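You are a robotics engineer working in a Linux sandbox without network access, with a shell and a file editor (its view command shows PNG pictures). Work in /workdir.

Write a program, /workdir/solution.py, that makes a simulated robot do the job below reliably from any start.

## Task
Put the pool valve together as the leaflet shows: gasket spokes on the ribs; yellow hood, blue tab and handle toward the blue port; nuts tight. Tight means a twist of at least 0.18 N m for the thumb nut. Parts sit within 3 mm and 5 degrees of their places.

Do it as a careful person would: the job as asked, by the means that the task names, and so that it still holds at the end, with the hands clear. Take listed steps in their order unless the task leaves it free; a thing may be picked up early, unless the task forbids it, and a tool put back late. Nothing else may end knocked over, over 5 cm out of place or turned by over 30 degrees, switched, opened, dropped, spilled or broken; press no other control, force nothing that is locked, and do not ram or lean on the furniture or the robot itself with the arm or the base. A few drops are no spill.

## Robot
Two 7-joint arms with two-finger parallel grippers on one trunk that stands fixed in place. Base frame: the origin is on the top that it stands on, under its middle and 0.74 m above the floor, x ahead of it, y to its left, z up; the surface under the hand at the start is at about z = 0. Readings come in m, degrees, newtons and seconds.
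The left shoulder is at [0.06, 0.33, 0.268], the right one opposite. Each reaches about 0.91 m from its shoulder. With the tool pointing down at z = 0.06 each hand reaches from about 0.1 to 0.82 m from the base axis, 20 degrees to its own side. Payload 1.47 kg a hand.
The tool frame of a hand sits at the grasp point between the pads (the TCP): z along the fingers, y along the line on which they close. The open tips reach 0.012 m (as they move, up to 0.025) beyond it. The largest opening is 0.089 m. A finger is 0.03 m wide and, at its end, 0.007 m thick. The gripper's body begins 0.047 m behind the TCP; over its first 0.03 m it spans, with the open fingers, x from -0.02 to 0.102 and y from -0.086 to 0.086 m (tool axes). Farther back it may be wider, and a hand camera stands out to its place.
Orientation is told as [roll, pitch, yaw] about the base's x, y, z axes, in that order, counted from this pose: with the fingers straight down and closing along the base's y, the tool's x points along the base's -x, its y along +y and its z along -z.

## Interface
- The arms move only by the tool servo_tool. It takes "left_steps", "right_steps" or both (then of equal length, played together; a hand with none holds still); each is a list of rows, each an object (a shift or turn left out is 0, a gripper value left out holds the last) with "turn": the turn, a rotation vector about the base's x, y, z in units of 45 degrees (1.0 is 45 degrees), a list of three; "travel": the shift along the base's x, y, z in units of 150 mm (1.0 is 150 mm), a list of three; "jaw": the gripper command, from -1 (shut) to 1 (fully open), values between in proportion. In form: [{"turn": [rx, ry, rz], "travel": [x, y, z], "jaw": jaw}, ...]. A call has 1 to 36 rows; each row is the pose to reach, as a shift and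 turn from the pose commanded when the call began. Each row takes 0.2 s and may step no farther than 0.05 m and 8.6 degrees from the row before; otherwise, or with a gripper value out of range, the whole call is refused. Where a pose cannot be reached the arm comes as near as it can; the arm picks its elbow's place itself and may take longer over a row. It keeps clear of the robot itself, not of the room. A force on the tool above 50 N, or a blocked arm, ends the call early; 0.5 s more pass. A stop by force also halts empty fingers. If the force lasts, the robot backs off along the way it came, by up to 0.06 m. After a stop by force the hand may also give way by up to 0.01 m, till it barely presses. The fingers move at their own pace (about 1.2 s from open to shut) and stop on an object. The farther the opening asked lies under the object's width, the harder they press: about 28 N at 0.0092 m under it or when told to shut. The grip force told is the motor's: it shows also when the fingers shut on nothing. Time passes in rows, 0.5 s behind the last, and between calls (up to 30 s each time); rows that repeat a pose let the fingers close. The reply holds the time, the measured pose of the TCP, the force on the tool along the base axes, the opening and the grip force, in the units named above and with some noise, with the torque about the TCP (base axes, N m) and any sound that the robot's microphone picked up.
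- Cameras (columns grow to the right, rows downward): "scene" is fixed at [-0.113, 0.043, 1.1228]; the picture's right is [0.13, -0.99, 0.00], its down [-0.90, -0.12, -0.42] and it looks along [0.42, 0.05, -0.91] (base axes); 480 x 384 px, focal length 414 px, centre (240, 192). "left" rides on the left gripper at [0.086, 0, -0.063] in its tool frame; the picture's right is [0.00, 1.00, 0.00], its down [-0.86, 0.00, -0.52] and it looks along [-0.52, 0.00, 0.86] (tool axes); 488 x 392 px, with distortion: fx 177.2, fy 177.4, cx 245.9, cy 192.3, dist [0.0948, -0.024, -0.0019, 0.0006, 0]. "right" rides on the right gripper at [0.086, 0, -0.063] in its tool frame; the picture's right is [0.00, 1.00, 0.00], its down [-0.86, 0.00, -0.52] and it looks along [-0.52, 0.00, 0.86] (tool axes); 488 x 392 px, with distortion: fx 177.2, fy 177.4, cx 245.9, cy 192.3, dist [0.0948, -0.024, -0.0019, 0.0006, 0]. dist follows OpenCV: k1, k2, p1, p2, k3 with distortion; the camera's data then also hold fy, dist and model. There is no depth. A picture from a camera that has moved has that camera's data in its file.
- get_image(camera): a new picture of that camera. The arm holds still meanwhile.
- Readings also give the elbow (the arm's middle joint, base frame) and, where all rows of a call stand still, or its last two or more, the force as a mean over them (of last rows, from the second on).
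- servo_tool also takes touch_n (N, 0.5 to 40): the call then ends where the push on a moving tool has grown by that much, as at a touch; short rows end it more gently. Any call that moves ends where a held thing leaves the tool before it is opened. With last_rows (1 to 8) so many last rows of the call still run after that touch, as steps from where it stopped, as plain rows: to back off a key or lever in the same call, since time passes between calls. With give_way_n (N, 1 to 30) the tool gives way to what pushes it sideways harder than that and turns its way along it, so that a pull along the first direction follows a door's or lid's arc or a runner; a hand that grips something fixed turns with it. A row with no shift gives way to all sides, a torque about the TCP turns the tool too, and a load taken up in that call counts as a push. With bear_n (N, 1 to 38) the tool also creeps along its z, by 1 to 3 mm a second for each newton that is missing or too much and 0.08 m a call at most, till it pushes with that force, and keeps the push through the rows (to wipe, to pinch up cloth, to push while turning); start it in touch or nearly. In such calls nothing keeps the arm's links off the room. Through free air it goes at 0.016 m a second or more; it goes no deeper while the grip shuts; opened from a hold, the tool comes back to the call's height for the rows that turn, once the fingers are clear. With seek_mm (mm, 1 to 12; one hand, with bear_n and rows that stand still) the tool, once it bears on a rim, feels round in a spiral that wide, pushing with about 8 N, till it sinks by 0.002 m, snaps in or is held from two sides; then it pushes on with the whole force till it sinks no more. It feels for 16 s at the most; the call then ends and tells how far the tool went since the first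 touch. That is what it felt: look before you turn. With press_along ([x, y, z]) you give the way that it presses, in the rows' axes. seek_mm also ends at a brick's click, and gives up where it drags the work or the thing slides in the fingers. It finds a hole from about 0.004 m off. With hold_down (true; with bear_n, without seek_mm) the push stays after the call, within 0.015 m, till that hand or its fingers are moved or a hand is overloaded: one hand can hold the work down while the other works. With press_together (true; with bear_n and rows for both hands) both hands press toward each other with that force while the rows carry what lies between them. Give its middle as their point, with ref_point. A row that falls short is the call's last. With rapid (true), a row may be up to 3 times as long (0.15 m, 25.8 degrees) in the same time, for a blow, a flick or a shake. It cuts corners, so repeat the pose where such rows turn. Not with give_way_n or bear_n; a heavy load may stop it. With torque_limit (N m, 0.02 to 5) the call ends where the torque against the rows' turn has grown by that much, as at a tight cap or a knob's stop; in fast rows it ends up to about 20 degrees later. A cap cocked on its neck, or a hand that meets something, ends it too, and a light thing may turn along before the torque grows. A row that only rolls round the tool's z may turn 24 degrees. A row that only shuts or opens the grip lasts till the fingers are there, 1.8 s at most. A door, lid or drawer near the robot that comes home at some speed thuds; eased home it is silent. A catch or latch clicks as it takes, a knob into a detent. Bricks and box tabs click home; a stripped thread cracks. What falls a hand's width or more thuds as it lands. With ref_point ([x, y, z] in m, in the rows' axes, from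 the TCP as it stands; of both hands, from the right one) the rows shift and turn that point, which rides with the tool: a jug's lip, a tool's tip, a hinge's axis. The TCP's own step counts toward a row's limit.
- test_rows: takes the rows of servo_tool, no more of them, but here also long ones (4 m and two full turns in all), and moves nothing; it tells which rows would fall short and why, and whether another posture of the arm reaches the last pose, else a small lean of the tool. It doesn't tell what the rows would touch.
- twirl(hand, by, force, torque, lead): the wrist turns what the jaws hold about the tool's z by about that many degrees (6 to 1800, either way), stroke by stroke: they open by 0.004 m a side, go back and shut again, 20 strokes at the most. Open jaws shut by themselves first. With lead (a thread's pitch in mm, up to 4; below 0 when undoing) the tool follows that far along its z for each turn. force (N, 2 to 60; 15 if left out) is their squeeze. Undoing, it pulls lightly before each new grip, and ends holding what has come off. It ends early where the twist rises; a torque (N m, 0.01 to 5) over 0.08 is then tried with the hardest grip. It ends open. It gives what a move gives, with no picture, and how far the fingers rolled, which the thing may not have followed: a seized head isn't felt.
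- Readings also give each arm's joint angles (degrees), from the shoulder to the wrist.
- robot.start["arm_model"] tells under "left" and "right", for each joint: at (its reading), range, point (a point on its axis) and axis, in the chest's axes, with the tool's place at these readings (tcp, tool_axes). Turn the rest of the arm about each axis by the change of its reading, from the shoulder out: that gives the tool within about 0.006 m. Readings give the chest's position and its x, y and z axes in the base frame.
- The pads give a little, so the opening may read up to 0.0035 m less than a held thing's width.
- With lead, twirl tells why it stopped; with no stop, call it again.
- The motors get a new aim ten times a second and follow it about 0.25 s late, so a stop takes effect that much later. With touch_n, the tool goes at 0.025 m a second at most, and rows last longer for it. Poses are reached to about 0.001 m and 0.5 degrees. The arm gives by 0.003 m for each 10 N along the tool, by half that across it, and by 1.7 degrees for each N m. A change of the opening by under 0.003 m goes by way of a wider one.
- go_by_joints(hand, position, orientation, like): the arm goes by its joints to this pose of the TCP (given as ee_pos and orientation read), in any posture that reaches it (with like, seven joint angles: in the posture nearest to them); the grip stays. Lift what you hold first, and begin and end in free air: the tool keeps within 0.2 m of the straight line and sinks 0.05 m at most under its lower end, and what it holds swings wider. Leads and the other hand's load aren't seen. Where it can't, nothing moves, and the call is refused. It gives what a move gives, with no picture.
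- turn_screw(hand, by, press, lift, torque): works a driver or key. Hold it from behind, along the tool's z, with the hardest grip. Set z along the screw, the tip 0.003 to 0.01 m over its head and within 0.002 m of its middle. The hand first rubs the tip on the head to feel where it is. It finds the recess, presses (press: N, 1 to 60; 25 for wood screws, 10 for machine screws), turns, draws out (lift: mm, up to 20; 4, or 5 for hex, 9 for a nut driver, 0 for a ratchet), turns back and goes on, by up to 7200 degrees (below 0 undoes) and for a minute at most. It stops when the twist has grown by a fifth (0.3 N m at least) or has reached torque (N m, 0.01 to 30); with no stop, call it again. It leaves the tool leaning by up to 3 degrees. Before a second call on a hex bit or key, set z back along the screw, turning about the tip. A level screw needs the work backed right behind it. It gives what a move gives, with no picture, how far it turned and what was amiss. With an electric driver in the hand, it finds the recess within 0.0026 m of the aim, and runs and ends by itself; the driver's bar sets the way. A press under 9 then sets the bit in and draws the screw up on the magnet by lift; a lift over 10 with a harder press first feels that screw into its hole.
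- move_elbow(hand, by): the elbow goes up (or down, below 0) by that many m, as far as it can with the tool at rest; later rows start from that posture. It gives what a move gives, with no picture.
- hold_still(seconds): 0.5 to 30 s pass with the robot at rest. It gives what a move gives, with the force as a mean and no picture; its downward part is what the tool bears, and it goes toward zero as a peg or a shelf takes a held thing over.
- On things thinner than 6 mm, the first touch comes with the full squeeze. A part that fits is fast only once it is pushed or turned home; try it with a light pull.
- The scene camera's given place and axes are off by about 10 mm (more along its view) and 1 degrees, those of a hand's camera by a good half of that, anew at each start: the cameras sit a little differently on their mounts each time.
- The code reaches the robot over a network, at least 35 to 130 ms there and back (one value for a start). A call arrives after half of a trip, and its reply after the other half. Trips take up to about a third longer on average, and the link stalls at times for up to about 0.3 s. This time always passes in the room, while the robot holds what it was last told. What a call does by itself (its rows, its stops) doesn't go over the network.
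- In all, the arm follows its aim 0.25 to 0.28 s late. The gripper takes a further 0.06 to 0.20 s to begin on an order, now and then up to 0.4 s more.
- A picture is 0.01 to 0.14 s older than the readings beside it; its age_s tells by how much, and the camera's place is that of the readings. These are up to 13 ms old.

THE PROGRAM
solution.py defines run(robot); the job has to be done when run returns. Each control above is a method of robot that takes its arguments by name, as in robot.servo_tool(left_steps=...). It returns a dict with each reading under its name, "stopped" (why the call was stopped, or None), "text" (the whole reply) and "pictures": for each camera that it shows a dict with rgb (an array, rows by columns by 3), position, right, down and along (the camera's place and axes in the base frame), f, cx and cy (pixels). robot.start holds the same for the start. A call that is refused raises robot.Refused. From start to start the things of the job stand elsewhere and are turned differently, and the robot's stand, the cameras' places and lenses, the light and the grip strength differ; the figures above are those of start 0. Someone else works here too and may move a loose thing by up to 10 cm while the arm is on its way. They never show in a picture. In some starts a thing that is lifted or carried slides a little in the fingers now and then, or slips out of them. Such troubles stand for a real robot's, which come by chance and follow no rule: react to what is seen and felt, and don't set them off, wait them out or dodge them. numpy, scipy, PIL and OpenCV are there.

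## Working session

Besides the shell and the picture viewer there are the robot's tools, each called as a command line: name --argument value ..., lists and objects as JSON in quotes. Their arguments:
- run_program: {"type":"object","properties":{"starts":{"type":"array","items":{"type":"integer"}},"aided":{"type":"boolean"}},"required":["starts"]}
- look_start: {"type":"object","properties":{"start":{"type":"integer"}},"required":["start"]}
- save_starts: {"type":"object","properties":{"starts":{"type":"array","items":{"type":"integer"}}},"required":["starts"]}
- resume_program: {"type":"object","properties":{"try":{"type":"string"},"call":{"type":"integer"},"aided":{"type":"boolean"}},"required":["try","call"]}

Start 0 reads:
clock: 0.0
left_ee_pos: [0.5274, 0.0845, 0.3526]
left_orientation: [0.0, 0.0, 0.0]
left_contact_force: [-0.3, 0.5, 0.1]
left_torque: [0.03, 0.0, 0.02]
left_finger_gap: 0.0888
left_gripper_force: 0.0
left_joint angles: [9.3, 11.1, 21.3, 83.7, -4.0, 86.0, -149.5]
left_elbow: [0.1614, 0.2944, 0.5449]
right_ee_pos: [0.3868, -0.2538, 0.3174]
right_orientation: [0.0, 0.0, 0.0]
right_contact_force: [0.5, -0.7, -0.1]
right_torque: [0.02, 0.0, 0.03]
right_finger_gap: 0.0889
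right_gripper_force: 0.0
right_joint angles: [73.7, -42.8, -42.4, 127.0, -27.3, 87.6, -138.9]
right_elbow: [0.0459, -0.507, 0.5072]
chest position: [0.0001, -0.0, 0.268]
chest axes: [[1.0, -0.0002, 0.0], [0.0002, 1.0, 0.0], [0.0, 0.0, 1.0]]
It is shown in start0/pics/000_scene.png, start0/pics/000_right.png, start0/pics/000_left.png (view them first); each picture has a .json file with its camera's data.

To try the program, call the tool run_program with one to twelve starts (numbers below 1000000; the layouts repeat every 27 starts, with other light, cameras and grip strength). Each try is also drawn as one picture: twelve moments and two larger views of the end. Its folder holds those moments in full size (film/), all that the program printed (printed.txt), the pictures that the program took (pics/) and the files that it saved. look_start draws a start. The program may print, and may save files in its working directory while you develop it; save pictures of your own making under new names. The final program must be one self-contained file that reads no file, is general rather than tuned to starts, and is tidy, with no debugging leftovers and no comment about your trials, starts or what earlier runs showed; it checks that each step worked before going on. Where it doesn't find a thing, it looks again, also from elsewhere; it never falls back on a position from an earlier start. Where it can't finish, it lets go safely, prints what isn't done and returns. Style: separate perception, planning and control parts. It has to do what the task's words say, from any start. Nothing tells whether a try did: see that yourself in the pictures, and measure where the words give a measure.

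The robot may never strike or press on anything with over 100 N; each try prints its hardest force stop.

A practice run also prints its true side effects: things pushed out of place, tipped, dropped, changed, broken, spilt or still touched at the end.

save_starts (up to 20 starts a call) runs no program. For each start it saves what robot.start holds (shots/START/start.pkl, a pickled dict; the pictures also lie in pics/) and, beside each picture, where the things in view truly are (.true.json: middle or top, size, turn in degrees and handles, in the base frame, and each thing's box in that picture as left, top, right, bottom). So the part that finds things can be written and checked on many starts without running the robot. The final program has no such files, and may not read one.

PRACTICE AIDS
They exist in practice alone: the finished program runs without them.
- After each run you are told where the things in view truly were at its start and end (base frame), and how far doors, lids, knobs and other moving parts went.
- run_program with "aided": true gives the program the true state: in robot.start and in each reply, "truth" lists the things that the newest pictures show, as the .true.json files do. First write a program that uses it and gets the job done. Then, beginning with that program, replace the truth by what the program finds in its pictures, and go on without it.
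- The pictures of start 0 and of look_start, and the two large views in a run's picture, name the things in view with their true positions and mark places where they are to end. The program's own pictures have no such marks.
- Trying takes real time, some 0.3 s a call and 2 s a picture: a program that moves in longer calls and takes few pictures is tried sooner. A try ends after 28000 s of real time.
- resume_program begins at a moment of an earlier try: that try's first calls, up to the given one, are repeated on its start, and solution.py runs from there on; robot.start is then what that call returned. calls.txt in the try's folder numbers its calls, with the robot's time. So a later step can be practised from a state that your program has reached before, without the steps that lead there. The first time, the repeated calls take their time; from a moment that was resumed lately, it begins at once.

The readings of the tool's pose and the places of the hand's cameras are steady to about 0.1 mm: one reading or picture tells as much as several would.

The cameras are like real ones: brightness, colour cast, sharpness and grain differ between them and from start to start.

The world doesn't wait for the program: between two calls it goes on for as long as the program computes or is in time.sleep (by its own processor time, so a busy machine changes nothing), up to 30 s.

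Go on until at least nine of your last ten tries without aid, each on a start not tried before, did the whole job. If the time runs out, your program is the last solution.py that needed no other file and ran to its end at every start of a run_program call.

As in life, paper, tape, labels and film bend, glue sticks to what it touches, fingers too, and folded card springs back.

```bash
cd /workdir; ls -laR . | head -50; cat start0/pics/*.json; nproc; python3 -V; pip list 2>/dev/null
```

```text
.:
total 16
drwxr-xr-x  4 agent agent 4096 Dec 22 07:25 .
drwxr-xr-x 22 root  root  4096 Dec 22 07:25 ..
drwxr-xr-x  2 agent agent 4096 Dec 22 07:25 pics
drwxr-xr-x  3 agent agent 4096 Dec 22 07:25 start0

./pics:
total 8
drwxr-xr-x 2 agent agent 4096 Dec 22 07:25 .
drwxr-xr-x 4 agent agent 4096 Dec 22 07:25 ..

./start0:
total 12
drwxr-xr-x 3 agent agent 4096 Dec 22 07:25 .
drwxr-xr-x 4 agent agent 4096 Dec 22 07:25 ..
drwxr-xr-x 2 agent agent 4096 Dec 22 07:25 pics

./start0/pics:
total 804
drwxr-xr-x 2 agent agent   4096 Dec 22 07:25 .
drwxr-xr-x 3 agent agent   4096 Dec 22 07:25 ..
-rw-r--r-- 1 agent agent    272 Jan  1  1970 000_left.json
-rw-r--r-- 1 agent agent 260561 Jan  1  1970 000_left.png
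-rw-r--r-- 1 agent agent    274 Jan  1  1970 000_right.json
-rw-r--r-- 1 agent agent 255578 Jan  1  1970 000_right.png
-rw-r--r-- 1 agent agent    194 Jan  1  1970 000_scene.json
-rw-r--r-- 1 agent agent 280474 Jan  1  1970 000_scene.png
{"position": [0.4411, 0.0837, 0.415], "right": [0.0003, 1.0, -0.0011], "down": [0.8553, 0.0003, 0.5181], "along": [0.5181, -0.0011, -0.8553], "f": 177.2, "cx": 245.9, "cy": 192.3, "fy": 177.4, "dist": [0.0948, -0.024, -0.0019, 0.0006, 0], "model": "radial", "age_s": 0.08}{"position": [0.3007, -0.2536, 0.3809], "right": [0.0002, 1.0, -0.001], "down": [0.8549, 0.0003, 0.5188], "along": [0.5188, -0.0009, -0.8549], "f": 177.2, "cx": 245.9, "cy": 192.3, "fy": 177.4, "dist": [0.0948, -0.024, -0.0019, 0.0006, 0], "model": "radial", "age_s": 0.085}{"position": [-0.113, 0.043, 1.1228], "right": [0.1295, -0.9916, 0.0], "down": [-0.9, -0.1176, -0.4197], "along": [0.4162, 0.0544, -0.9077], "f": 414.0, "cx": 240.0, "cy": 192.0, "age_s": 0.089}2
Python 3.13.15
```

View /workdir/start0/pics/000_scene.png

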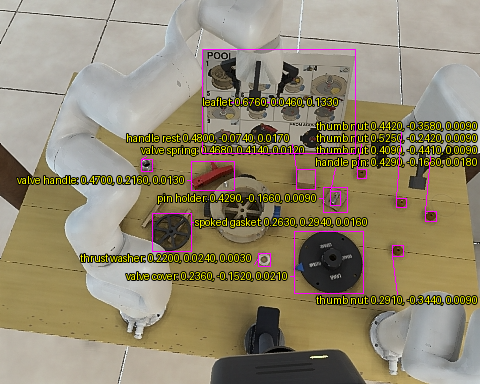

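View /workdir/start0/pics/000_right.png

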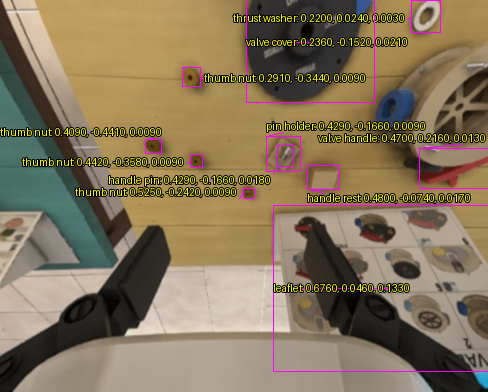

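View /workdir/start0/pics/000_left.png

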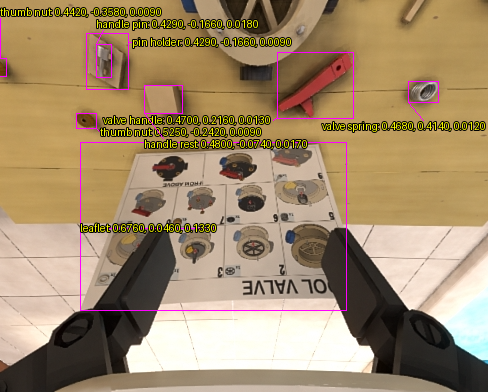

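save_starts --starts '[0,1,2,3,4,5,6,7,8,9,10,11,12,13,14,15,16,17,18,19]'

```text
shots/0: start.pkl, pics/000_scene.true.json, pics/000_right.true.json, pics/000_left.true.json
shots/1: start.pkl, pics/000_scene.true.json, pics/000_right.true.json, pics/000_left.true.json
shots/2: start.pkl, pics/000_scene.true.json, pics/000_right.true.json, pics/000_left.true.json
shots/3: start.pkl, pics/000_scene.true.json, pics/000_right.true.json, pics/000_left.true.json
shots/4: start.pkl, pics/000_scene.true.json, pics/000_right.true.json, pics/000_left.true.json
shots/5: start.pkl, pics/000_scene.true.json, pics/000_right.true.json, pics/000_left.true.json
shots/6: start.pkl, pics/000_scene.true.json, pics/000_right.true.json, pics/000_left.true.json
shots/7: start.pkl, pics/000_scene.true.json, pics/000_right.true.json, pics/000_left.true.json
shots/8: start.pkl, pics/000_scene.true.json, pics/000_right.true.json, pics/000_left.true.json
shots/9: start.pkl, pics/000_scene.true.json, pics/000_right.true.json, pics/000_left.true.json
shots/10: start.pkl, pics/000_scene.true.json, pics/000_right.true.json, pics/000_left.true.json
shots/11: start.pkl, pics/000_scene.true.json, pics/000_right.true.json, pics/000_left.true.json
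shots/12: start.pkl, pics/000_scene.true.json, pics/000_right.true.json, pics/000_left.true.json
shots/13: start.pkl, pics/000_scene.true.json, pics/000_right.true.json, pics/000_left.true.json
shots/14: start.pkl, pics/000_scene.true.json, pics/000_right.true.json, pics/000_left.true.json
shots/15: start.pkl, pics/000_scene.true.json, pics/000_right.true.json, pics/000_left.true.json
shots/16: start.pkl, pics/000_scene.true.json, pics/000_right.true.json, pics/000_left.true.json
shots/17: start.pkl, pics/000_scene.true.json, pics/000_right.true.json, pics/000_left.true.json
shots/18: start.pkl, pics/000_scene.true.json, pics/000_right.true.json, pics/000_left.true.json
shots/19: start.pkl, pics/000_scene.true.json, pics/000_right.true.json, pics/000_left.true.json
```

```bash
cd /workdir; ls -R shots | head -30; cat shots/0/pics/*scene*.true.json; python3 -c "
import pickle
d=pickle.load(open('shots/0/start.pkl','rb'))
for k,v in d.items():
    if k!='pictures': print(k,v)
"; python3 -c "import cv2,scipy,numpy,PIL;print(cv2.__version__,scipy.__version__,numpy.__version__,PIL.__version__)"; free -g; which gcc g++ cc; python3 -c "import pkgutil;print([m.name for m in pkgutil.iter_modules() if 'site-packages' in str(m.module_finder)])"
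```

```text
shots:
0
1
10
11
12
13
14
15
16
17
18
19
2
3
4
5
6
7
8
9

shots/0:
pics
start.pkl

shots/0/pics:
000_left.json
000_left.png
000_left.true.json
{"time_s": 0.0, "things": [{"name": "spoked gasket", "centre": [0.263, 0.294, 0.016], "size": [0.113, 0.113, 0.008], "yaw": -37.0, "tilt": 7, "foot_top_z": [0.003, 0.028], "box": [152, 213, 191, 251]}, {"name": "thrust washer", "centre": [0.22, 0.024, 0.003], "size": [0.034, 0.034, 0.006], "yaw": 65.0, "tilt": 0, "foot_top_z": [0.0, 0.006], "box": [258, 253, 270, 266]}, {"name": "valve spring", "centre": [0.468, 0.414, 0.012], "size": [0.031, 0.031, 0.024], "yaw": 89.0, "tilt": 0, "foot_top_z": [0.0, 0.024], "box": [141, 159, 152, 171]}, {"name": "valve cover", "centre": [0.236, -0.152, 0.021], "size": [0.192, 0.176, 0.041], "yaw": 110.0, "tilt": 0, "foot_top_z": [0.0, 0.041], "box": [294, 231, 363, 293]}, {"name": "valve handle", "centre": [0.47, 0.216, 0.013], "size": [0.132, 0.025, 0.06], "yaw": -53.0, "tilt": 90, "foot_top_z": [0.0, 0.025], "box": [191, 161, 234, 190]}, {"name": "handle pin", "centre": [0.429, -0.166, 0.018], "size": [0.016, 0.016, 0.047], "yaw": -118.0, "tilt": 90, "foot_top_z": [0.01, 0.026], "box": [330, 191, 340, 205]}, {"name": "thumb nut", "centre": [0.409, -0.441, 0.009], "size": [0.026, 0.026, 0.017], "yaw": -94.0, "tilt": 0, "foot_top_z": [0.0, 0.017], "box": [425, 211, 436, 221]}, {"name": "thumb nut", "centre": [0.525, -0.242, 0.009], "size": [0.026, 0.026, 0.017], "yaw": 28.0, "tilt": 0, "foot_top_z": [0.0, 0.017], "box": [357, 169, 366, 178]}, {"name": "thumb nut", "centre": [0.442, -0.358, 0.009], "size": [0.026, 0.026, 0.017], "yaw": 146.0, "tilt": 0, "foot_top_z": [0.0, 0.017], "box": [396, 198, 406, 207]}, {"name": "thumb nut", "centre": [0.291, -0.344, 0.009], "size": [0.026, 0.026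, 0.017], "yaw": -170.0, "tilt": 0, "foot_top_z": [0.0, 0.017], "box": [392, 245, 403, 256]}, {"name": "leaflet", "centre": [0.676, 0.046, 0.133], "size": [0.42, 0.193, 0.265], "yaw": -86.0, "tilt": 0, "foot_top_z": [0.0, 0.265], "box": [202, 49, 355, 153]}, {"name": "pin holder", "centre": [0.429, -0.166, 0.009], "size": [0.05, 0.06, 0.018], "yaw": -118.0, "tilt": 0, "foot_top_z": [0.0, 0.018], "box": [323, 187, 347, 212]}, {"name": "handle rest", "centre": [0.48, -0.074, 0.017], "size": [0.05, 0.044, 0.033], "yaw": -90.0, "tilt": 0, "foot_top_z": [0.0, 0.033], "box": [296, 169, 315, 189]}]}stopped None
text clock: 0.0
left_ee_pos: [0.5274, 0.0845, 0.3526]
left_orientation: [0.0, 0.0, 0.0]
left_contact_force: [-0.3, 0.5, 0.1]
left_torque: [0.03, 0.0, 0.02]
left_finger_gap: 0.0888
left_gripper_force: 0.0
left_joint angles: [9.3, 11.1, 21.3, 83.7, -4.0, 86.0, -149.5]
left_elbow: [0.1614, 0.2944, 0.5449]
right_ee_pos: [0.3868, -0.2538, 0.3174]
right_orientation: [0.0, 0.0, 0.0]
right_contact_force: [0.5, -0.7, -0.1]
right_torque: [0.02, 0.0, 0.03]
right_finger_gap: 0.0889
right_gripper_force: 0.0
right_joint angles: [73.7, -42.8, -42.4, 127.0, -27.3, 87.6, -138.9]
right_elbow: [0.0459, -0.507, 0.5072]
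chest position: [0.0001, -0.0, 0.268]
chest axes: [[1.0, -0.0002, 0.0], [0.0002, 1.0, 0.0], [0.0, 0.0, 1.0]]
clock 0.0
left_ee_pos [0.5274, 0.0845, 0.3526]
left_orientation [0.0, 0.0, 0.0]
left_contact_force [-0.3, 0.5, 0.1]
left_torque [0.03, 0.0, 0.02]
left_finger_gap 0.0888
left_gripper_force 0.0
left_joint angles [9.3, 11.1, 21.3, 83.7, -4.0, 86.0, -149.5]
left_elbow [0.1614, 0.2944, 0.5449]
right_ee_pos [0.3868, -0.2538, 0.3174]
right_orientation [0.0, 0.0, 0.0]
right_contact_force [0.5, -0.7, -0.1]
right_torque [0.02, 0.0, 0.03]
right_finger_gap 0.0889
right_gripper_force 0.0
right_joint angles [73.7, -42.8, -42.4, 127.0, -27.3, 87.6, -138.9]
right_elbow [0.0459, -0.507, 0.5072]
chest position [0.0001, -0.0, 0.268]
chest axes [[1.0, -0.0002, 0.0], [0.0002, 1.0, 0.0], [0.0, 0.0, 1.0]]
arm_model {'left': {'at': [9.27, 11.08, 21.28, 83.68, -4.0, 85.99, -149.55], 'range': [[-175.0, 175.0], [-116.0, 118.0], [-175.0, 175.0], [-3.0, 181.0], [-175.0, 175.0], [-95.0, 178.0], [-175.0, 175.0]], 'point': [[0.06, 0.33, 0.0], [0.06, 0.33, 0.0], [0.1155, 0.3209, 0.2876], [0.1599, 0.2944, 0.2782], [0.4617, 0.1231, 0.3314], [0.4617, 0.1231, 0.3314], [0.5272, 0.0845, 0.2344]], 'axis': [[0.0, 0.0, -1.0], [0.1611, 0.9869, 0.0], [-0.1896, 0.031, -0.9814], [0.5016, 0.8623, -0.0697], [-0.8598, 0.5058, 0.0698], [0.507, 0.8619, -0.0001], [0.0, 0.0002, 1.0]], 'slides': [False, False, False, False, False, False, False], 'tcp': [0.5272, 0.0845, 0.0846], 'tool_axes': [[-1.0, 0.0003, 0.0], [0.0003, 1.0, -0.0002], [0.0, -0.0002, -1.0]]}, 'right': {'at': [73.65, -42.77, -42.38, 127.04, -27.31, 87.59, -138.91], 'range': [[-175.0, 175.0], [-116.0, 118.0], [-175.0, 175.0], [-3.0, 181.0], [-175.0, 175.0], [-95.0, 178.0], [-175.0, 175.0]], 'point': [[0.06, -0.33, 0.0], [0.06, -0.33, 0.0], [0.004, -0.5209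, 0.2151], [0.046, -0.5036, 0.2415], [0.3295, -0.3036, 0.296], [0.3295, -0.3036, 0.296], [0.3868, -0.2537, 0.199]], 'axis': [[0.0, 0.0, 1.0], [-0.9596, 0.2815, 0.0], [-0.1911, -0.6516, 0.7341], [-0.5695, 0.6828, 0.4577], [0.7533, 0.6564, -0.0418], [-0.657, 0.7539, -0.0009], [0.0008, -0.0005, -1.0]], 'slides': [False, False, False, False, False, False, False], 'tcp': [0.3869, -0.2538, 0.0492], 'tool_axes': [[-1.0, 0.0004, -0.0008], [0.0004, 1.0, -0.0005], [0.0008, -0.0005, -1.0]]}}
4.12.0 1.16.1 2.3.5 12.3.0
               total        used        free      shared  buff/cache   available
Mem:               3           0           3           0           0           3
Swap:              0           0           0
['OpenGL', 'PIL', 'absl', 'etils', 'fsspec', 'glfw', 'importlib_resources', 'mujoco', 'numpy', 'scipy', 'typing_extensions', 'zipp']which: no gcc in (/usr/local/sbin:/usr/local/bin:/usr/sbin:/usr/bin:/sbin:/bin)
which: no g++ in (/usr/local/sbin:/usr/local/bin:/usr/sbin:/usr/bin:/sbin:/bin)
which: no cc in (/usr/local/sbin:/usr/local/bin:/usr/sbin:/usr/bin:/sbin:/bin)
```

```bash
cd /workdir; ls shots/0/pics; python3 -c "
import cv2,numpy as np
ims=[cv2.imread(f'shots/{i}/pics/000_scene.png') for i in range(20)]
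for j in range(0,20,6):
    L=ims[j:j+6]
    while len(L)<6: L.append(L[0]*0)
    cv2.imwrite(f'/tmp/m{j//6}.png',np.vstack([np.hstack(L[:3]),np.hstack(L[3:])]))
im=cv2.imread('shots/0/pics/000_scene.png')[40:310,130:450]
cv2.imwrite('/tmp/a.png',cv2.resize(im,None,fx=4,fy=4,interpolation=cv2.INTER_CUBIC))
"
```

```text
000_left.json
000_left.png
000_left.true.json
000_right.json
000_right.png
000_right.true.json
000_scene.json
000_scene.png
000_scene.true.json
```

View /tmp/a.png

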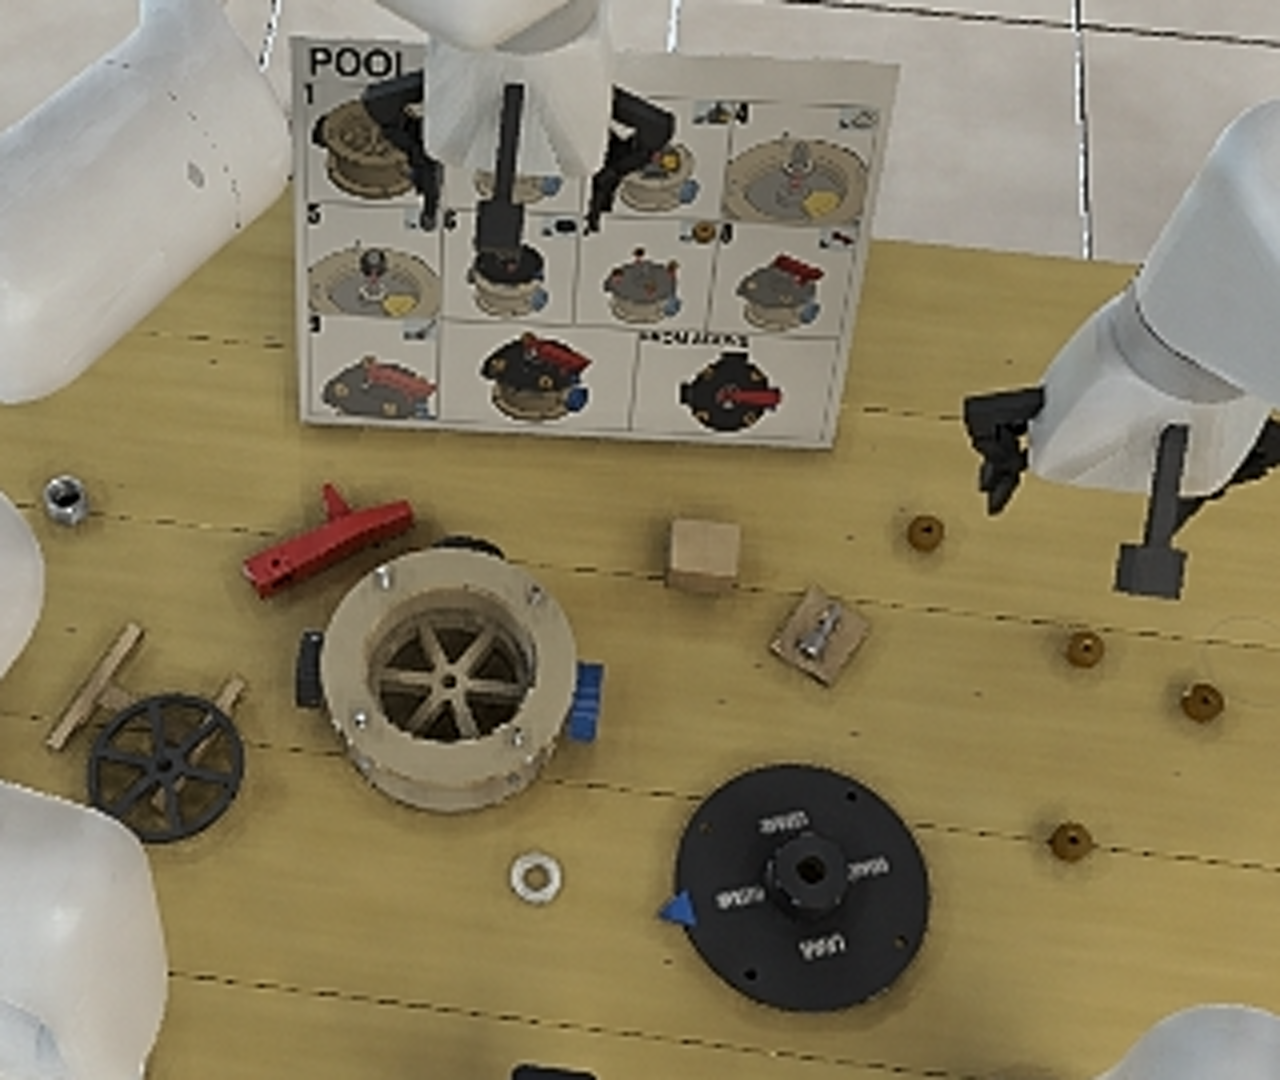

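View /tmp/m0.png

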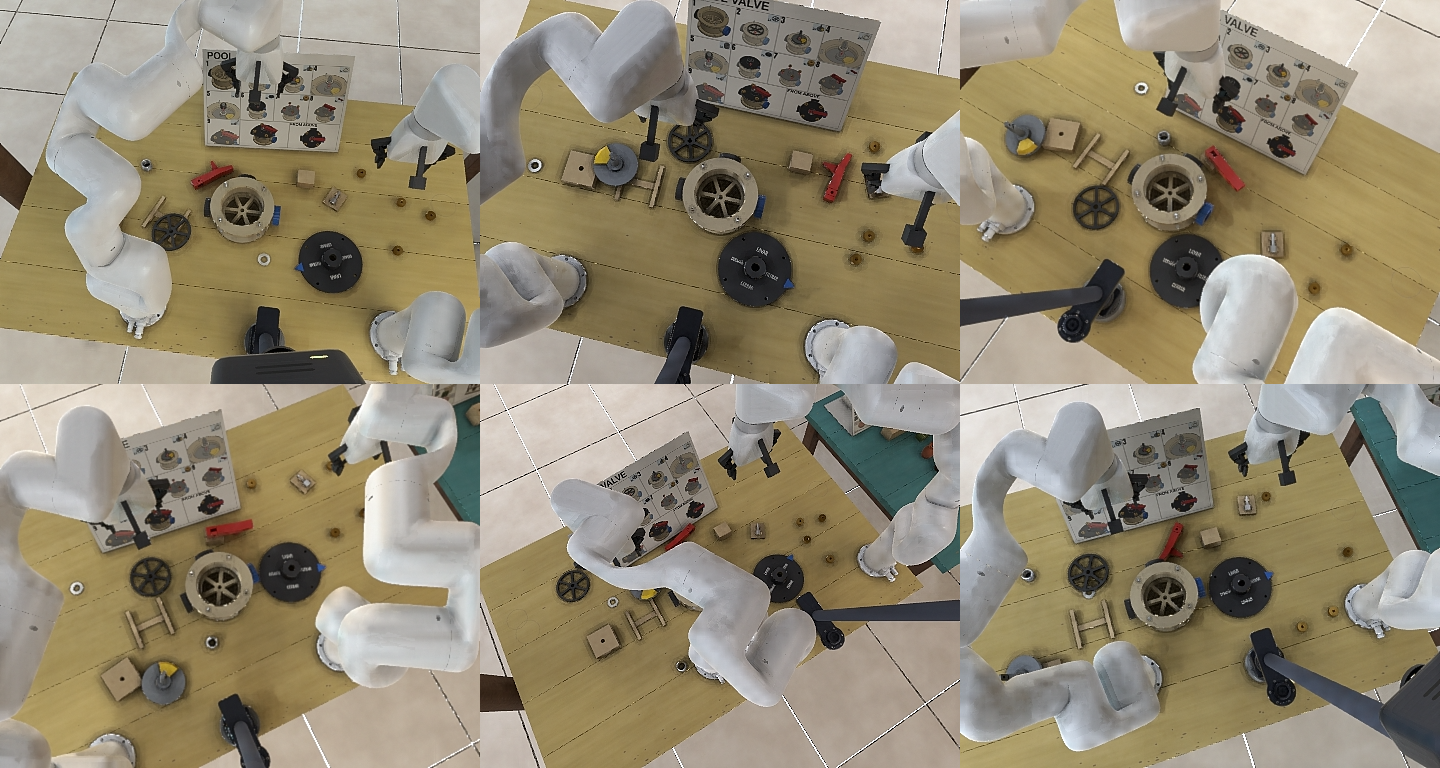

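```bash
cd /workdir; python3 -c "
import json,glob
for i in range(20):
    seen={}
    for c in ['scene','left','right']:
        for t in json.load(open(f'shots/{i}/pics/000_{c}.true.json'))['things']:
            seen[(t['name'],tuple(t['centre']))]=t
    print('---',i)
    for k in sorted(seen):
        t=seen[k]; print('  ',t['name'],t['centre'],t['size'] if i<2 else '',t['yaw'],t['tilt'],t['foot_top_z'],{a:b for a,b in t.items() if a not in ('name','centre','size','yaw','tilt','foot_top_z','box')} or '')
"
```

```text
--- 0
   handle pin [0.429, -0.166, 0.018] [0.016, 0.016, 0.047] -118.0 90 [0.01, 0.026] 
   handle rest [0.48, -0.074, 0.017] [0.05, 0.044, 0.033] -90.0 0 [0.0, 0.033] 
   leaflet [0.676, 0.046, 0.133] [0.42, 0.193, 0.265] -86.0 0 [0.0, 0.265] 
   pin holder [0.429, -0.166, 0.009] [0.05, 0.06, 0.018] -118.0 0 [0.0, 0.018] 
   spoked gasket [0.263, 0.294, 0.016] [0.113, 0.113, 0.008] -37.0 7 [0.003, 0.028] 
   thrust washer [0.22, 0.024, 0.003] [0.034, 0.034, 0.006] 65.0 0 [0.0, 0.006] 
   thumb nut [0.291, -0.344, 0.009] [0.026, 0.026, 0.017] -170.0 0 [0.0, 0.017] 
   thumb nut [0.409, -0.441, 0.009] [0.026, 0.026, 0.017] -94.0 0 [0.0, 0.017] 
   thumb nut [0.442, -0.358, 0.009] [0.026, 0.026, 0.017] 146.0 0 [0.0, 0.017] 
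   thumb nut [0.525, -0.242, 0.009] [0.026, 0.026, 0.017] 28.0 0 [0.0, 0.017] 
   valve cover [0.236, -0.152, 0.021] [0.192, 0.176, 0.041] 110.0 0 [0.0, 0.041] 
   valve handle [0.47, 0.216, 0.013] [0.132, 0.025, 0.06] -53.0 90 [0.0, 0.025] 
   valve spring [0.468, 0.414, 0.012] [0.031, 0.031, 0.024] 89.0 0 [0.0, 0.024] 
--- 1
   gasket rest [0.34, 0.21, 0.006] [0.1, 0.11, 0.012] -90.0 0 [0.0, 0.012] 
   handle pin [0.467, -0.371, 0.018] [0.016, 0.016, 0.047] -69.0 90 [0.01, 0.026] 
   handle rest [0.48, -0.174, 0.017] [0.05, 0.044, 0.033] -90.0 0 [0.0, 0.033] 
   leaflet [0.686, -0.05, 0.133] [0.42, 0.193, 0.265] -90.0 0 [0.0, 0.265] 
   pin holder [0.467, -0.371, 0.009] [0.05, 0.06, 0.018] -69.0 0 [0.0, 0.018] 
   spoked gasket [0.478, 0.114, 0.004] [0.113, 0.113, 0.008] -43.0 0 [0.0, 0.008] 
   thrust washer [0.324, 0.485, 0.003] [0.034, 0.034, 0.006] -4.0 0 [0.0, 0.006] 
   thumb nut [0.272, -0.348, 0.009] [0.026, 0.026, 0.017] 37.0 0 [0.0, 0.017] 
   thumb nut [0.334, -0.488, 0.009] [0.026, 0.026, 0.017] -87.0 0 [0.0, 0.017] 
   thumb nut [0.335, -0.37, 0.009] [0.026, 0.026, 0.017] -143.0 0 [0.0, 0.017] 
   thumb nut [0.565, -0.349, 0.009] [0.026, 0.026, 0.017] 38.0 0 [0.0, 0.017] 
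   valve cover [0.195, -0.125, 0.021] [0.192, 0.176, 0.041] -102.0 0 [0.0, 0.041] 
   valve handle [0.467, -0.255, 0.013] [0.132, 0.025, 0.06] -10.0 90 [0.0, 0.025] 
   valve rotor [0.369, 0.273, 0.055] [0.11, 0.11, 0.106] 73.0 8 [-0.008, 0.117] 
   valve spring [0.562, 0.316, 0.012] [0.031, 0.031, 0.024] 75.0 0 [0.0, 0.024] 
--- 2
   bud vase [0.235, -1.04, 0.029]  -90.0 0 [0.0, 0.058] 
   gasket rest [0.29, 0.21, 0.006]  -90.0 0 [0.0, 0.012] 
   handle pin [0.319, -0.271, 0.018]  -59.0 90 [0.01, 0.026] 
   handle rest [0.432, -0.039, 0.017]  -113.0 0 [0.0, 0.033] 
   leaflet [0.613, -0.044, 0.133]  -89.0 0 [0.0, 0.265] 
   spoked gasket [0.177, 0.148, 0.004]  -147.0 0 [0.0, 0.008] 
   thrust washer [0.52, 0.24, 0.003]  132.0 0 [0.0, 0.006] 
   thumb nut [0.159, -0.529, 0.009]  -114.0 0 [0.0, 0.017] 
   thumb nut [0.201, -0.463, 0.009]  141.0 0 [0.0, 0.017] 
   thumb nut [0.275, -0.404, 0.009]  -88.0 0 [0.0, 0.017] 
   thumb nut [0.397, -0.429, 0.009]  121.0 0 [0.0, 0.017] 
   valve cover [0.16, -0.135, 0.021]  -84.0 0 [0.0, 0.041] 
   valve handle [0.414, -0.081, 0.03]  -113.0 0 [0.0, 0.06] 
   valve rotor [0.233, 0.416, 0.052]  -131.0 16 [-0.017, 0.121] 
   valve spring [0.422, 0.104, 0.012]  114.0 0 [0.0, 0.024] 
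--- 3
   gasket rest [0.34, 0.11, 0.006]  -90.0 0 [0.0, 0.012] 
   handle pin [0.543, -0.468, 0.018]  -70.0 90 [0.01, 0.026] 
   handle rest [0.495, -0.152, 0.017]  -104.0 0 [0.0, 0.033] 
   leaflet [0.661, -0.061, 0.133]  -96.0 0 [0.0, 0.265] 
   pin holder [0.543, -0.468, 0.009]  -70.0 0 [0.0, 0.018] 
   spoked gasket [0.462, 0.061, 0.004]  -4.0 0 [0.0, 0.008] 
   thrust washer [0.518, 0.259, 0.003]  148.0 0 [0.0, 0.006] 
   thumb nut [0.356, -0.476, 0.009]  -144.0 0 [0.0, 0.017] 
   thumb nut [0.375, -0.584, 0.009]  127.0 0 [0.0, 0.017] 
   thumb nut [0.554, -0.57, 0.009]  -164.0 0 [0.0, 0.017] 
   thumb nut [0.601, -0.323, 0.009]  -106.0 0 [0.0, 0.017] 
   valve cover [0.305, -0.311, 0.021]  -107.0 0 [0.0, 0.041] 
   valve handle [0.484, -0.197, 0.03]  -104.0 0 [0.0, 0.06] 
   valve rotor [0.182, 0.127, 0.052]  -38.0 16 [-0.018, 0.122] 
   valve spring [0.218, -0.021, 0.012]  17.0 0 [0.0, 0.024] 
--- 4
   gasket rest [0.29, 0.46, 0.006]  -90.0 0 [0.0, 0.012] 
   handle pin [0.37, -0.038, 0.018]  -120.0 90 [0.01, 0.026] 
   handle rest [0.43, 0.076, 0.017]  -90.0 0 [0.0, 0.033] 
   leaflet [0.606, 0.254, 0.133]  -84.0 0 [0.0, 0.265] 
   pin holder [0.37, -0.038, 0.009]  -120.0 0 [0.0, 0.018] 
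   rotor rest [0.29, 0.61, 0.011]  -90.0 0 [0.0, 0.022] 
   spoked gasket [0.524, 0.625, 0.004]  -18.0 0 [0.0, 0.008] 
   thrust washer [0.399, 0.53, 0.003]  -70.0 0 [0.0, 0.006] 
   thumb nut [0.144, -0.192, 0.009]  107.0 0 [0.0, 0.017] 
   thumb nut [0.248, -0.168, 0.009]  127.0 0 [0.0, 0.017] 
   thumb nut [0.29, -0.267, 0.009]  -41.0 0 [0.0, 0.017] 
   thumb nut [0.32, -0.188, 0.009]  40.0 0 [0.0, 0.017] 
   valve cover [0.185, -0.007, 0.021]  -63.0 0 [0.0, 0.041] 
   valve handle [0.472, 0.215, 0.013]  108.0 90 [0.0, 0.025] 
   valve rotor [0.392, 0.405, 0.053]  172.0 2 [-0.002, 0.108] 
   valve spring [0.091, 0.43, 0.012]  -18.0 0 [0.0, 0.024] 
--- 5
   gasket rest [0.24, 0.41, 0.006]  -90.0 0 [0.0, 0.012] 
   handle pin [0.452, -0.113, 0.018]  -104.0 90 [0.01, 0.026] 
   handle rest [0.38, 0.026, 0.017]  -90.0 0 [0.0, 0.033] 
   leaflet [0.578, 0.192, 0.133]  -91.0 0 [0.0, 0.265] 
   pin holder [0.452, -0.113, 0.009]  -104.0 0 [0.0, 0.018] 
   spoked gasket [0.388, 0.387, 0.007]  -84.0 3 [-0.001, 0.016] 
   thrust washer [0.332, 0.399, 0.003]  76.0 0 [0.0, 0.006] 
   thumb nut [0.06, -0.131, 0.009]  -70.0 0 [0.0, 0.017] 
   thumb nut [0.074, -0.228, 0.009]  -8.0 0 [0.0, 0.017] 
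   thumb nut [0.223, -0.338, 0.009]  129.0 0 [0.0, 0.017] 
   thumb nut [0.461, -0.176, 0.009]  97.0 0 [0.0, 0.017] 
   valve cover [0.22, -0.018, 0.021]  -85.0 0 [0.0, 0.041] 
   valve handle [0.387, 0.128, 0.013]  141.0 90 [0.0, 0.025] 
   valve rotor [0.154, 0.617, 0.054]  177.0 18 [-0.015, 0.122] 
   valve spring [0.429, 0.548, 0.012]  90.0 0 [0.0, 0.024] 
--- 6
   gasket rest [0.289, 0.341, 0.006]  -86.0 0 [0.0, 0.012] 
   handle pin [0.42, -0.188, 0.018]  -109.0 90 [0.01, 0.026] 
   handle rest [0.48, -0.074, 0.017]  -90.0 0 [0.0, 0.033] 
   leaflet [0.667, 0.164, 0.133]  -82.0 0 [0.0, 0.265] 
   pin holder [0.42, -0.188, 0.009]  -109.0 0 [0.0, 0.018] 
   spoked gasket [0.316, 0.308, 0.015]  35.0 7 [0.002, 0.029] 
   thrust washer [0.503, 0.318, 0.003]  -159.0 0 [0.0, 0.006] 
   thumb nut [0.227, -0.379, 0.009]  -140.0 0 [0.0, 0.017] 
   thumb nut [0.26, -0.259, 0.009]  128.0 0 [0.0, 0.017] 
   thumb nut [0.327, -0.306, 0.009]  -105.0 0 [0.0, 0.017] 
   thumb nut [0.517, -0.222, 0.009]  18.0 0 [0.0, 0.017] 
   valve cover [0.23, -0.099, 0.021]  78.0 0 [0.0, 0.041] 
   valve handle [0.484, 0.099, 0.013]  96.0 90 [0.0, 0.025] 
   valve rotor [0.531, 0.458, 0.052]  -117.0 16 [-0.017, 0.121] 
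   valve spring [0.284, 0.555, 0.012]  -94.0 0 [0.0, 0.024] 
--- 7
   gasket rest [0.34, 0.11, 0.006]  -90.0 0 [0.0, 0.012] 
   handle pin [0.466, -0.513, 0.018]  -111.0 90 [0.01, 0.026] 
   handle rest [0.48, -0.274, 0.017]  -90.0 0 [0.0, 0.033] 
   leaflet [0.686, -0.101, 0.133]  -90.0 0 [0.0, 0.265] 
   rotor rest [0.34, 0.26, 0.011]  -90.0 0 [0.0, 0.022] 
   spoked gasket [0.433, 0.044, 0.011]  -76.0 7 [-0.002, 0.024] 
   thrust washer [0.099, 0.073, 0.003]  120.0 0 [0.0, 0.006] 
   thumb nut [0.172, -0.514, 0.009]  123.0 0 [0.0, 0.017] 
   thumb nut [0.36, -0.478, 0.009]  23.0 0 [0.0, 0.017] 
   thumb nut [0.415, -0.61, 0.009]  57.0 0 [0.0, 0.017] 
   thumb nut [0.576, -0.355, 0.009]  -152.0 0 [0.0, 0.017] 
   valve cover [0.275, -0.343, 0.021]  92.0 0 [0.0, 0.041] 
   valve handle [0.193, 0.011, 0.013]  -98.0 90 [0.0, 0.025] 
   valve rotor [0.514, 0.31, 0.052]  -52.0 16 [-0.017, 0.121] 
   valve spring [0.463, -0.069, 0.012]  -39.0 0 [0.0, 0.024] 
--- 8
   gasket rest [0.385, 0.296, 0.006]  -72.0 0 [0.0, 0.012] 
   handle pin [0.485, -0.252, 0.018]  -69.0 90 [0.01, 0.026] 
   handle rest [0.48, -0.074, 0.017]  -90.0 0 [0.0, 0.033] 
   leaflet [0.681, 0.11, 0.133]  -91.0 0 [0.0, 0.265] 
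   pin holder [0.485, -0.252, 0.009]  -69.0 0 [0.0, 0.018] 
   spoked gasket [0.346, 0.283, 0.016]  45.0 0 [0.012, 0.02] 
   thrust washer [0.236, 0.308, 0.003]  169.0 0 [0.0, 0.006] 
   thumb nut [0.142, -0.158, 0.009]  7.0 0 [0.0, 0.017] 
   thumb nut [0.183, 0.131, 0.009]  -76.0 0 [0.0, 0.017] 
   thumb nut [0.46, 0.03, 0.009]  -96.0 0 [0.0, 0.017] 
   thumb nut [0.562, -0.262, 0.009]  -112.0 0 [0.0, 0.017] 
   valve cover [0.337, -0.121, 0.021]  89.0 0 [0.0, 0.041] 
   valve handle [0.52, -0.153, 0.013]  174.0 90 [0.0, 0.025] 
   valve rotor [0.517, 0.468, 0.052]  72.0 16 [-0.017, 0.121] 
   valve spring [0.475, 0.109, 0.012]  -61.0 0 [0.0, 0.024] 
--- 9
   handle pin [0.386, -0.262, 0.018]  -101.0 90 [0.01, 0.026] 
   handle rest [0.423, -0.094, 0.017]  -81.0 0 [0.0, 0.033] 
   leaflet [0.635, 0.067, 0.133]  -90.0 0 [0.0, 0.265] 
   pin holder [0.386, -0.262, 0.009]  -101.0 0 [0.0, 0.018] 
   spoked gasket [0.444, 0.309, 0.004]  157.0 0 [0.0, 0.008] 
   thrust washer [0.441, 0.06, 0.003]  -154.0 0 [0.0, 0.006] 
   thumb nut [0.176, -0.036, 0.009]  77.0 0 [0.0, 0.017] 
   thumb nut [0.238, -0.002, 0.009]  -79.0 0 [0.0, 0.017] 
   thumb nut [0.267, -0.421, 0.009]  153.0 0 [0.0, 0.017] 
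   thumb nut [0.464, -0.261, 0.009]  -33.0 0 [0.0, 0.017] 
   valve cover [0.223, -0.171, 0.021]  90.0 0 [0.0, 0.041] 
   valve handle [0.43, -0.14, 0.03]  -81.0 0 [0.0, 0.06] 
   valve rotor [0.394, 0.497, 0.053]  -162.0 18 [-0.017, 0.123] 
   valve spring [0.45, 0.139, 0.012]  -13.0 0 [0.0, 0.024] 
--- 10
   gasket rest [0.29, 0.16, 0.006]  -90.0 0 [0.0, 0.012] 
   handle pin [0.421, -0.383, 0.018]  -94.0 90 [0.01, 0.026] 
   handle rest [0.43, -0.224, 0.017]  -90.0 0 [0.0, 0.033] 
   leaflet [0.639, -0.037, 0.133]  -92.0 0 [0.0, 0.265] 
   spoked gasket [0.428, 0.125, 0.004]  -171.0 0 [0.0, 0.008] 
   thrust washer [0.48, 0.278, 0.003]  -77.0 0 [0.0, 0.006] 
   thumb nut [0.204, -0.471, 0.009]  -152.0 0 [0.0, 0.017] 
   thumb nut [0.337, -0.45, 0.009]  -56.0 0 [0.0, 0.017] 
   thumb nut [0.434, -0.489, 0.009]  -100.0 0 [0.0, 0.017] 
   thumb nut [0.496, -0.377, 0.009]  47.0 0 [0.0, 0.017] 
   valve cover [0.253, -0.258, 0.021]  79.0 0 [0.0, 0.041] 
   valve handle [0.453, -0.301, 0.013]  175.0 90 [0.0, 0.025] 
   valve rotor [0.091, 0.195, 0.052]  -105.0 17 [-0.02, 0.125] 
   valve spring [0.185, 0.047, 0.012]  -61.0 0 [0.0, 0.024] 
--- 11
   gasket rest [0.29, -0.04, 0.006]  -90.0 0 [0.0, 0.012] 
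   handle pin [0.392, -0.525, 0.018]  -81.0 90 [0.01, 0.026] 
   handle rest [0.43, -0.424, 0.017]  -90.0 0 [0.0, 0.033] 
   pin holder [0.392, -0.525, 0.009]  -81.0 0 [0.0, 0.018] 
   rotor rest [0.165, 0.137, 0.011]  -114.0 0 [0.0, 0.022] 
   spoked gasket [0.395, -0.008, 0.01]  -5.0 6 [0.0, 0.021] 
   thrust washer [0.427, -0.164, 0.003]  11.0 0 [0.0, 0.006] 
   thumb nut [0.107, -0.627, 0.009]  57.0 0 [0.0, 0.017] 
   thumb nut [0.19, -0.362, 0.009]  -84.0 0 [0.0, 0.017] 
   thumb nut [0.299, -0.453, 0.009]  40.0 0 [0.0, 0.017] 
   thumb nut [0.485, -0.39, 0.009]  161.0 0 [0.0, 0.017] 
   valve cover [0.074, -0.488, 0.021]  176.0 0 [0.0, 0.041] 
   valve handle [0.45, -0.256, 0.022]  -148.0 22 [-0.031, 0.074] 
   valve rotor [0.231, 0.211, 0.052]  -49.0 16 [-0.017, 0.121] 
   valve spring [0.182, -0.068, 0.012]  92.0 0 [0.0, 0.024] 
--- 12
   gasket rest [0.34, 0.31, 0.006]  -90.0 0 [0.0, 0.012] 
   handle pin [0.492, -0.241, 0.018]  -106.0 90 [0.01, 0.026] 
   handle rest [0.48, -0.074, 0.017]  -90.0 0 [0.0, 0.033] 
   leaflet [0.694, 0.103, 0.133]  -91.0 0 [0.0, 0.265] 
   pin holder [0.492, -0.241, 0.009]  -106.0 0 [0.0, 0.018] 
   spoked gasket [0.493, 0.212, 0.004]  -122.0 0 [0.0, 0.008] 
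   thrust washer [0.201, 0.303, 0.003]  -122.0 0 [0.0, 0.006] 
   thumb nut [0.271, -0.414, 0.009]  -31.0 0 [0.0, 0.017] 
   thumb nut [0.274, -0.341, 0.009]  6.0 0 [0.0, 0.017] 
   thumb nut [0.374, -0.298, 0.009]  87.0 0 [0.0, 0.017] 
   thumb nut [0.428, 0.039, 0.009]  96.0 0 [0.0, 0.017] 
   valve cover [0.243, -0.147, 0.021]  27.0 0 [0.0, 0.041] 
   valve handle [0.541, -0.16, 0.013]  179.0 90 [0.0, 0.025] 
   valve rotor [0.476, 0.406, 0.052]  142.0 16 [-0.017, 0.121] 
   valve spring [0.139, 0.201, 0.012]  43.0 0 [0.0, 0.024] 
--- 13
   gasket rest [0.34, 0.41, 0.006]  -90.0 0 [0.0, 0.012] 
   handle pin [0.531, -0.164, 0.018]  -75.0 90 [0.01, 0.026] 
   handle rest [0.48, 0.026, 0.017]  -90.0 0 [0.0, 0.033] 
   leaflet [0.679, 0.2, 0.133]  -90.0 0 [0.0, 0.265] 
   pin holder [0.531, -0.164, 0.009]  -75.0 0 [0.0, 0.018] 
   spoked gasket [0.289, 0.389, 0.013]  -63.0 9 [-0.002, 0.027] 
   thrust washer [0.535, 0.067, 0.003]  176.0 0 [0.0, 0.006] 
   thumb nut [0.258, -0.257, 0.009]  -80.0 0 [0.0, 0.017] 
   thumb nut [0.308, -0.276, 0.009]  152.0 0 [0.0, 0.017] 
   thumb nut [0.407, -0.349, 0.009]  -22.0 0 [0.0, 0.017] 
   thumb nut [0.466, -0.263, 0.009]  7.0 0 [0.0, 0.017] 
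   valve cover [0.193, -0.056, 0.021]  -152.0 0 [0.0, 0.041] 
   valve handle [0.382, -0.222, 0.013]  -84.0 90 [0.0, 0.025] 
   valve rotor [0.51, 0.52, 0.052]  1.0 16 [-0.017, 0.121] 
   valve spring [0.445, 0.348, 0.012]  46.0 0 [0.0, 0.024] 
--- 14
   gasket rest [0.34, 0.41, 0.006]  -90.0 0 [0.0, 0.012] 
   handle pin [0.38, -0.11, 0.018]  -103.0 90 [0.01, 0.026] 
   handle rest [0.48, 0.026, 0.017]  -90.0 0 [0.0, 0.033] 
   leaflet [0.683, 0.215, 0.133]  -89.0 0 [0.0, 0.265] 
   pin holder [0.38, -0.11, 0.009]  -103.0 0 [0.0, 0.018] 
   spoked gasket [0.372, 0.414, 0.016]  161.0 0 [0.012, 0.02] 
   thrust washer [0.214, 0.267, 0.003]  -146.0 0 [0.0, 0.006] 
   thumb nut [0.164, -0.261, 0.009]  77.0 0 [0.0, 0.017] 
   thumb nut [0.191, -0.182, 0.009]  -35.0 0 [0.0, 0.017] 
   thumb nut [0.351, -0.263, 0.009]  30.0 0 [0.0, 0.017] 
   thumb nut [0.457, -0.09, 0.009]  132.0 0 [0.0, 0.017] 
   valve cover [0.203, -0.023, 0.021]  105.0 0 [0.0, 0.041] 
   valve handle [0.482, 0.171, 0.013]  62.0 90 [0.0, 0.025] 
   valve rotor [0.544, 0.548, 0.052]  92.0 16 [-0.017, 0.121] 
   valve spring [0.5, 0.381, 0.012]  -162.0 0 [0.0, 0.024] 
--- 15
   gasket rest [0.34, 0.31, 0.006]  -90.0 0 [0.0, 0.012] 
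   handle pin [0.394, -0.297, 0.018]  -109.0 90 [0.01, 0.026] 
   handle rest [0.48, -0.074, 0.017]  -90.0 0 [0.0, 0.033] 
   leaflet [0.685, 0.09, 0.133]  -91.0 0 [0.0, 0.265] 
   pin holder [0.394, -0.297, 0.009]  -109.0 0 [0.0, 0.018] 
   spoked gasket [0.484, 0.267, 0.008]  -38.0 4 [-0.001, 0.017] 
   thrust washer [0.437, 0.255, 0.003]  42.0 0 [0.0, 0.006] 
   thumb nut [0.166, -0.329, 0.009]  -104.0 0 [0.0, 0.017] 
   thumb nut [0.2, -0.012, 0.009]  89.0 0 [0.0, 0.017] 
   thumb nut [0.403, -0.389, 0.009]  -66.0 0 [0.0, 0.017] 
   thumb nut [0.441, -0.01, 0.009]  174.0 0 [0.0, 0.017] 
   valve cover [0.335, -0.135, 0.021]  90.0 0 [0.0, 0.041] 
   valve handle [0.573, -0.214, 0.013]  -111.0 90 [0.0, 0.025] 
   valve rotor [0.235, 0.575, 0.052]  -90.0 16 [-0.017, 0.121] 
   valve spring [0.477, 0.471, 0.012]  47.0 0 [0.0, 0.024] 
--- 16
   gasket rest [0.34, 0.31, 0.006]  -90.0 0 [0.0, 0.012] 
   handle pin [0.442, -0.265, 0.018]  -71.0 90 [0.01, 0.026] 
   handle rest [0.476, -0.019, 0.017]  -76.0 0 [0.0, 0.033] 
   leaflet [0.665, 0.108, 0.133]  -85.0 0 [0.0, 0.265] 
   pin holder [0.442, -0.265, 0.009]  -71.0 0 [0.0, 0.018] 
   spoked gasket [0.473, 0.28, 0.004]  88.0 0 [0.0, 0.008] 
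   thrust washer [0.484, 0.116, 0.003]  -38.0 0 [0.0, 0.006] 
   thumb nut [0.218, -0.295, 0.009]  -117.0 0 [0.0, 0.017] 
   thumb nut [0.26, -0.451, 0.009]  -18.0 0 [0.0, 0.017] 
   thumb nut [0.359, -0.381, 0.009]  111.0 0 [0.0, 0.017] 
   thumb nut [0.644, -0.156, 0.009]  166.0 0 [0.0, 0.017] 
   valve cover [0.31, -0.089, 0.021]  67.0 0 [0.0, 0.041] 
   valve handle [0.486, -0.063, 0.03]  -76.0 0 [0.0, 0.06] 
   valve rotor [0.343, 0.556, 0.052]  110.0 16 [-0.017, 0.121] 
   valve spring [0.537, 0.434, 0.012]  43.0 0 [0.0, 0.024] 
--- 17
   gasket rest [0.34, 0.41, 0.006]  -90.0 0 [0.0, 0.012] 
   handle pin [0.556, -0.15, 0.018]  -69.0 90 [0.01, 0.026] 
   handle rest [0.48, 0.026, 0.017]  -90.0 0 [0.0, 0.033] 
   leaflet [0.682, 0.189, 0.133]  -89.0 0 [0.0, 0.265] 
   pin holder [0.556, -0.15, 0.009]  -69.0 0 [0.0, 0.018] 
   spoked gasket [0.489, 0.346, 0.004]  0.0 0 [0.0, 0.008] 
   thrust washer [0.473, 0.513, 0.003]  67.0 0 [0.0, 0.006] 
   thumb nut [0.158, -0.252, 0.009]  103.0 0 [0.0, 0.017] 
   thumb nut [0.217, 0.189, 0.009]  -170.0 0 [0.0, 0.017] 
   thumb nut [0.484, 0.105, 0.009]  68.0 0 [0.0, 0.017] 
   thumb nut [0.567, -0.069, 0.009]  167.0 0 [0.0, 0.017] 
   valve cover [0.288, -0.043, 0.021]  74.0 0 [0.0, 0.041] 
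   valve handle [0.559, 0.049, 0.013]  93.0 90 [0.0, 0.025] 
   valve rotor [0.261, 0.579, 0.052]  -146.0 16 [-0.017, 0.121] 
   valve spring [0.49, 0.19, 0.012]  -68.0 0 [0.0, 0.024] 
--- 18
   handle pin [0.449, -0.247, 0.018]  -126.0 90 [0.01, 0.026] 
   handle rest [0.367, -0.05, 0.017]  -88.0 0 [0.0, 0.033] 
   leaflet [0.672, 0.117, 0.133]  -89.0 0 [0.0, 0.265] 
   pin holder [0.449, -0.247, 0.009]  -126.0 0 [0.0, 0.018] 
   spoked gasket [0.441, 0.271, 0.011]  17.0 7 [-0.002, 0.023] 
   thrust washer [0.448, 0.226, 0.016]  107.0 7 [0.011, 0.022] 
   thumb nut [0.15, -0.101, 0.009]  99.0 0 [0.0, 0.017] 
   thumb nut [0.45, -0.16, 0.009]  -13.0 0 [0.0, 0.017] 
   thumb nut [0.492, -0.069, 0.009]  -94.0 0 [0.0, 0.017] 
   thumb nut [0.543, -0.383, 0.009]  156.0 0 [0.0, 0.017] 
   valve cover [0.271, -0.325, 0.021]  -24.0 0 [0.0, 0.041] 
   valve handle [0.369, -0.096, 0.03]  -88.0 0 [0.0, 0.06] 
   valve rotor [0.236, 0.476, 0.054]  -64.0 19 [-0.021, 0.129] 
   valve spring [0.19, 0.175, 0.012]  -93.0 0 [0.0, 0.024] 
--- 19
   gasket rest [0.29, 0.36, 0.006]  -90.0 0 [0.0, 0.012] 
   handle pin [0.372, -0.204, 0.018]  -101.0 90 [0.01, 0.026] 
   handle rest [0.43, -0.024, 0.017]  -90.0 0 [0.0, 0.033] 
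   leaflet [0.631, 0.143, 0.133]  -88.0 0 [0.0, 0.265] 
   pin holder [0.372, -0.204, 0.009]  -101.0 0 [0.0, 0.018] 
   spoked gasket [0.431, 0.304, 0.004]  66.0 0 [0.0, 0.008] 
   thrust washer [0.466, 0.057, 0.003]  -141.0 0 [0.0, 0.006] 
   thumb nut [0.157, 0.072, 0.009]  172.0 0 [0.0, 0.017] 
   thumb nut [0.281, -0.217, 0.009]  -39.0 0 [0.0, 0.017] 
   thumb nut [0.286, -0.271, 0.009]  103.0 0 [0.0, 0.017] 
   thumb nut [0.434, -0.292, 0.009]  -9.0 0 [0.0, 0.017] 
   valve cover [0.215, -0.082, 0.021]  92.0 0 [0.0, 0.041] 
   valve handle [0.521, -0.13, 0.013]  -45.0 90 [0.0, 0.025] 
   valve rotor [0.238, 0.606, 0.052]  91.0 16 [-0.017, 0.121] 
   valve spring [0.557, 0.411, 0.012]  41.0 0 [0.0, 0.024] 
```

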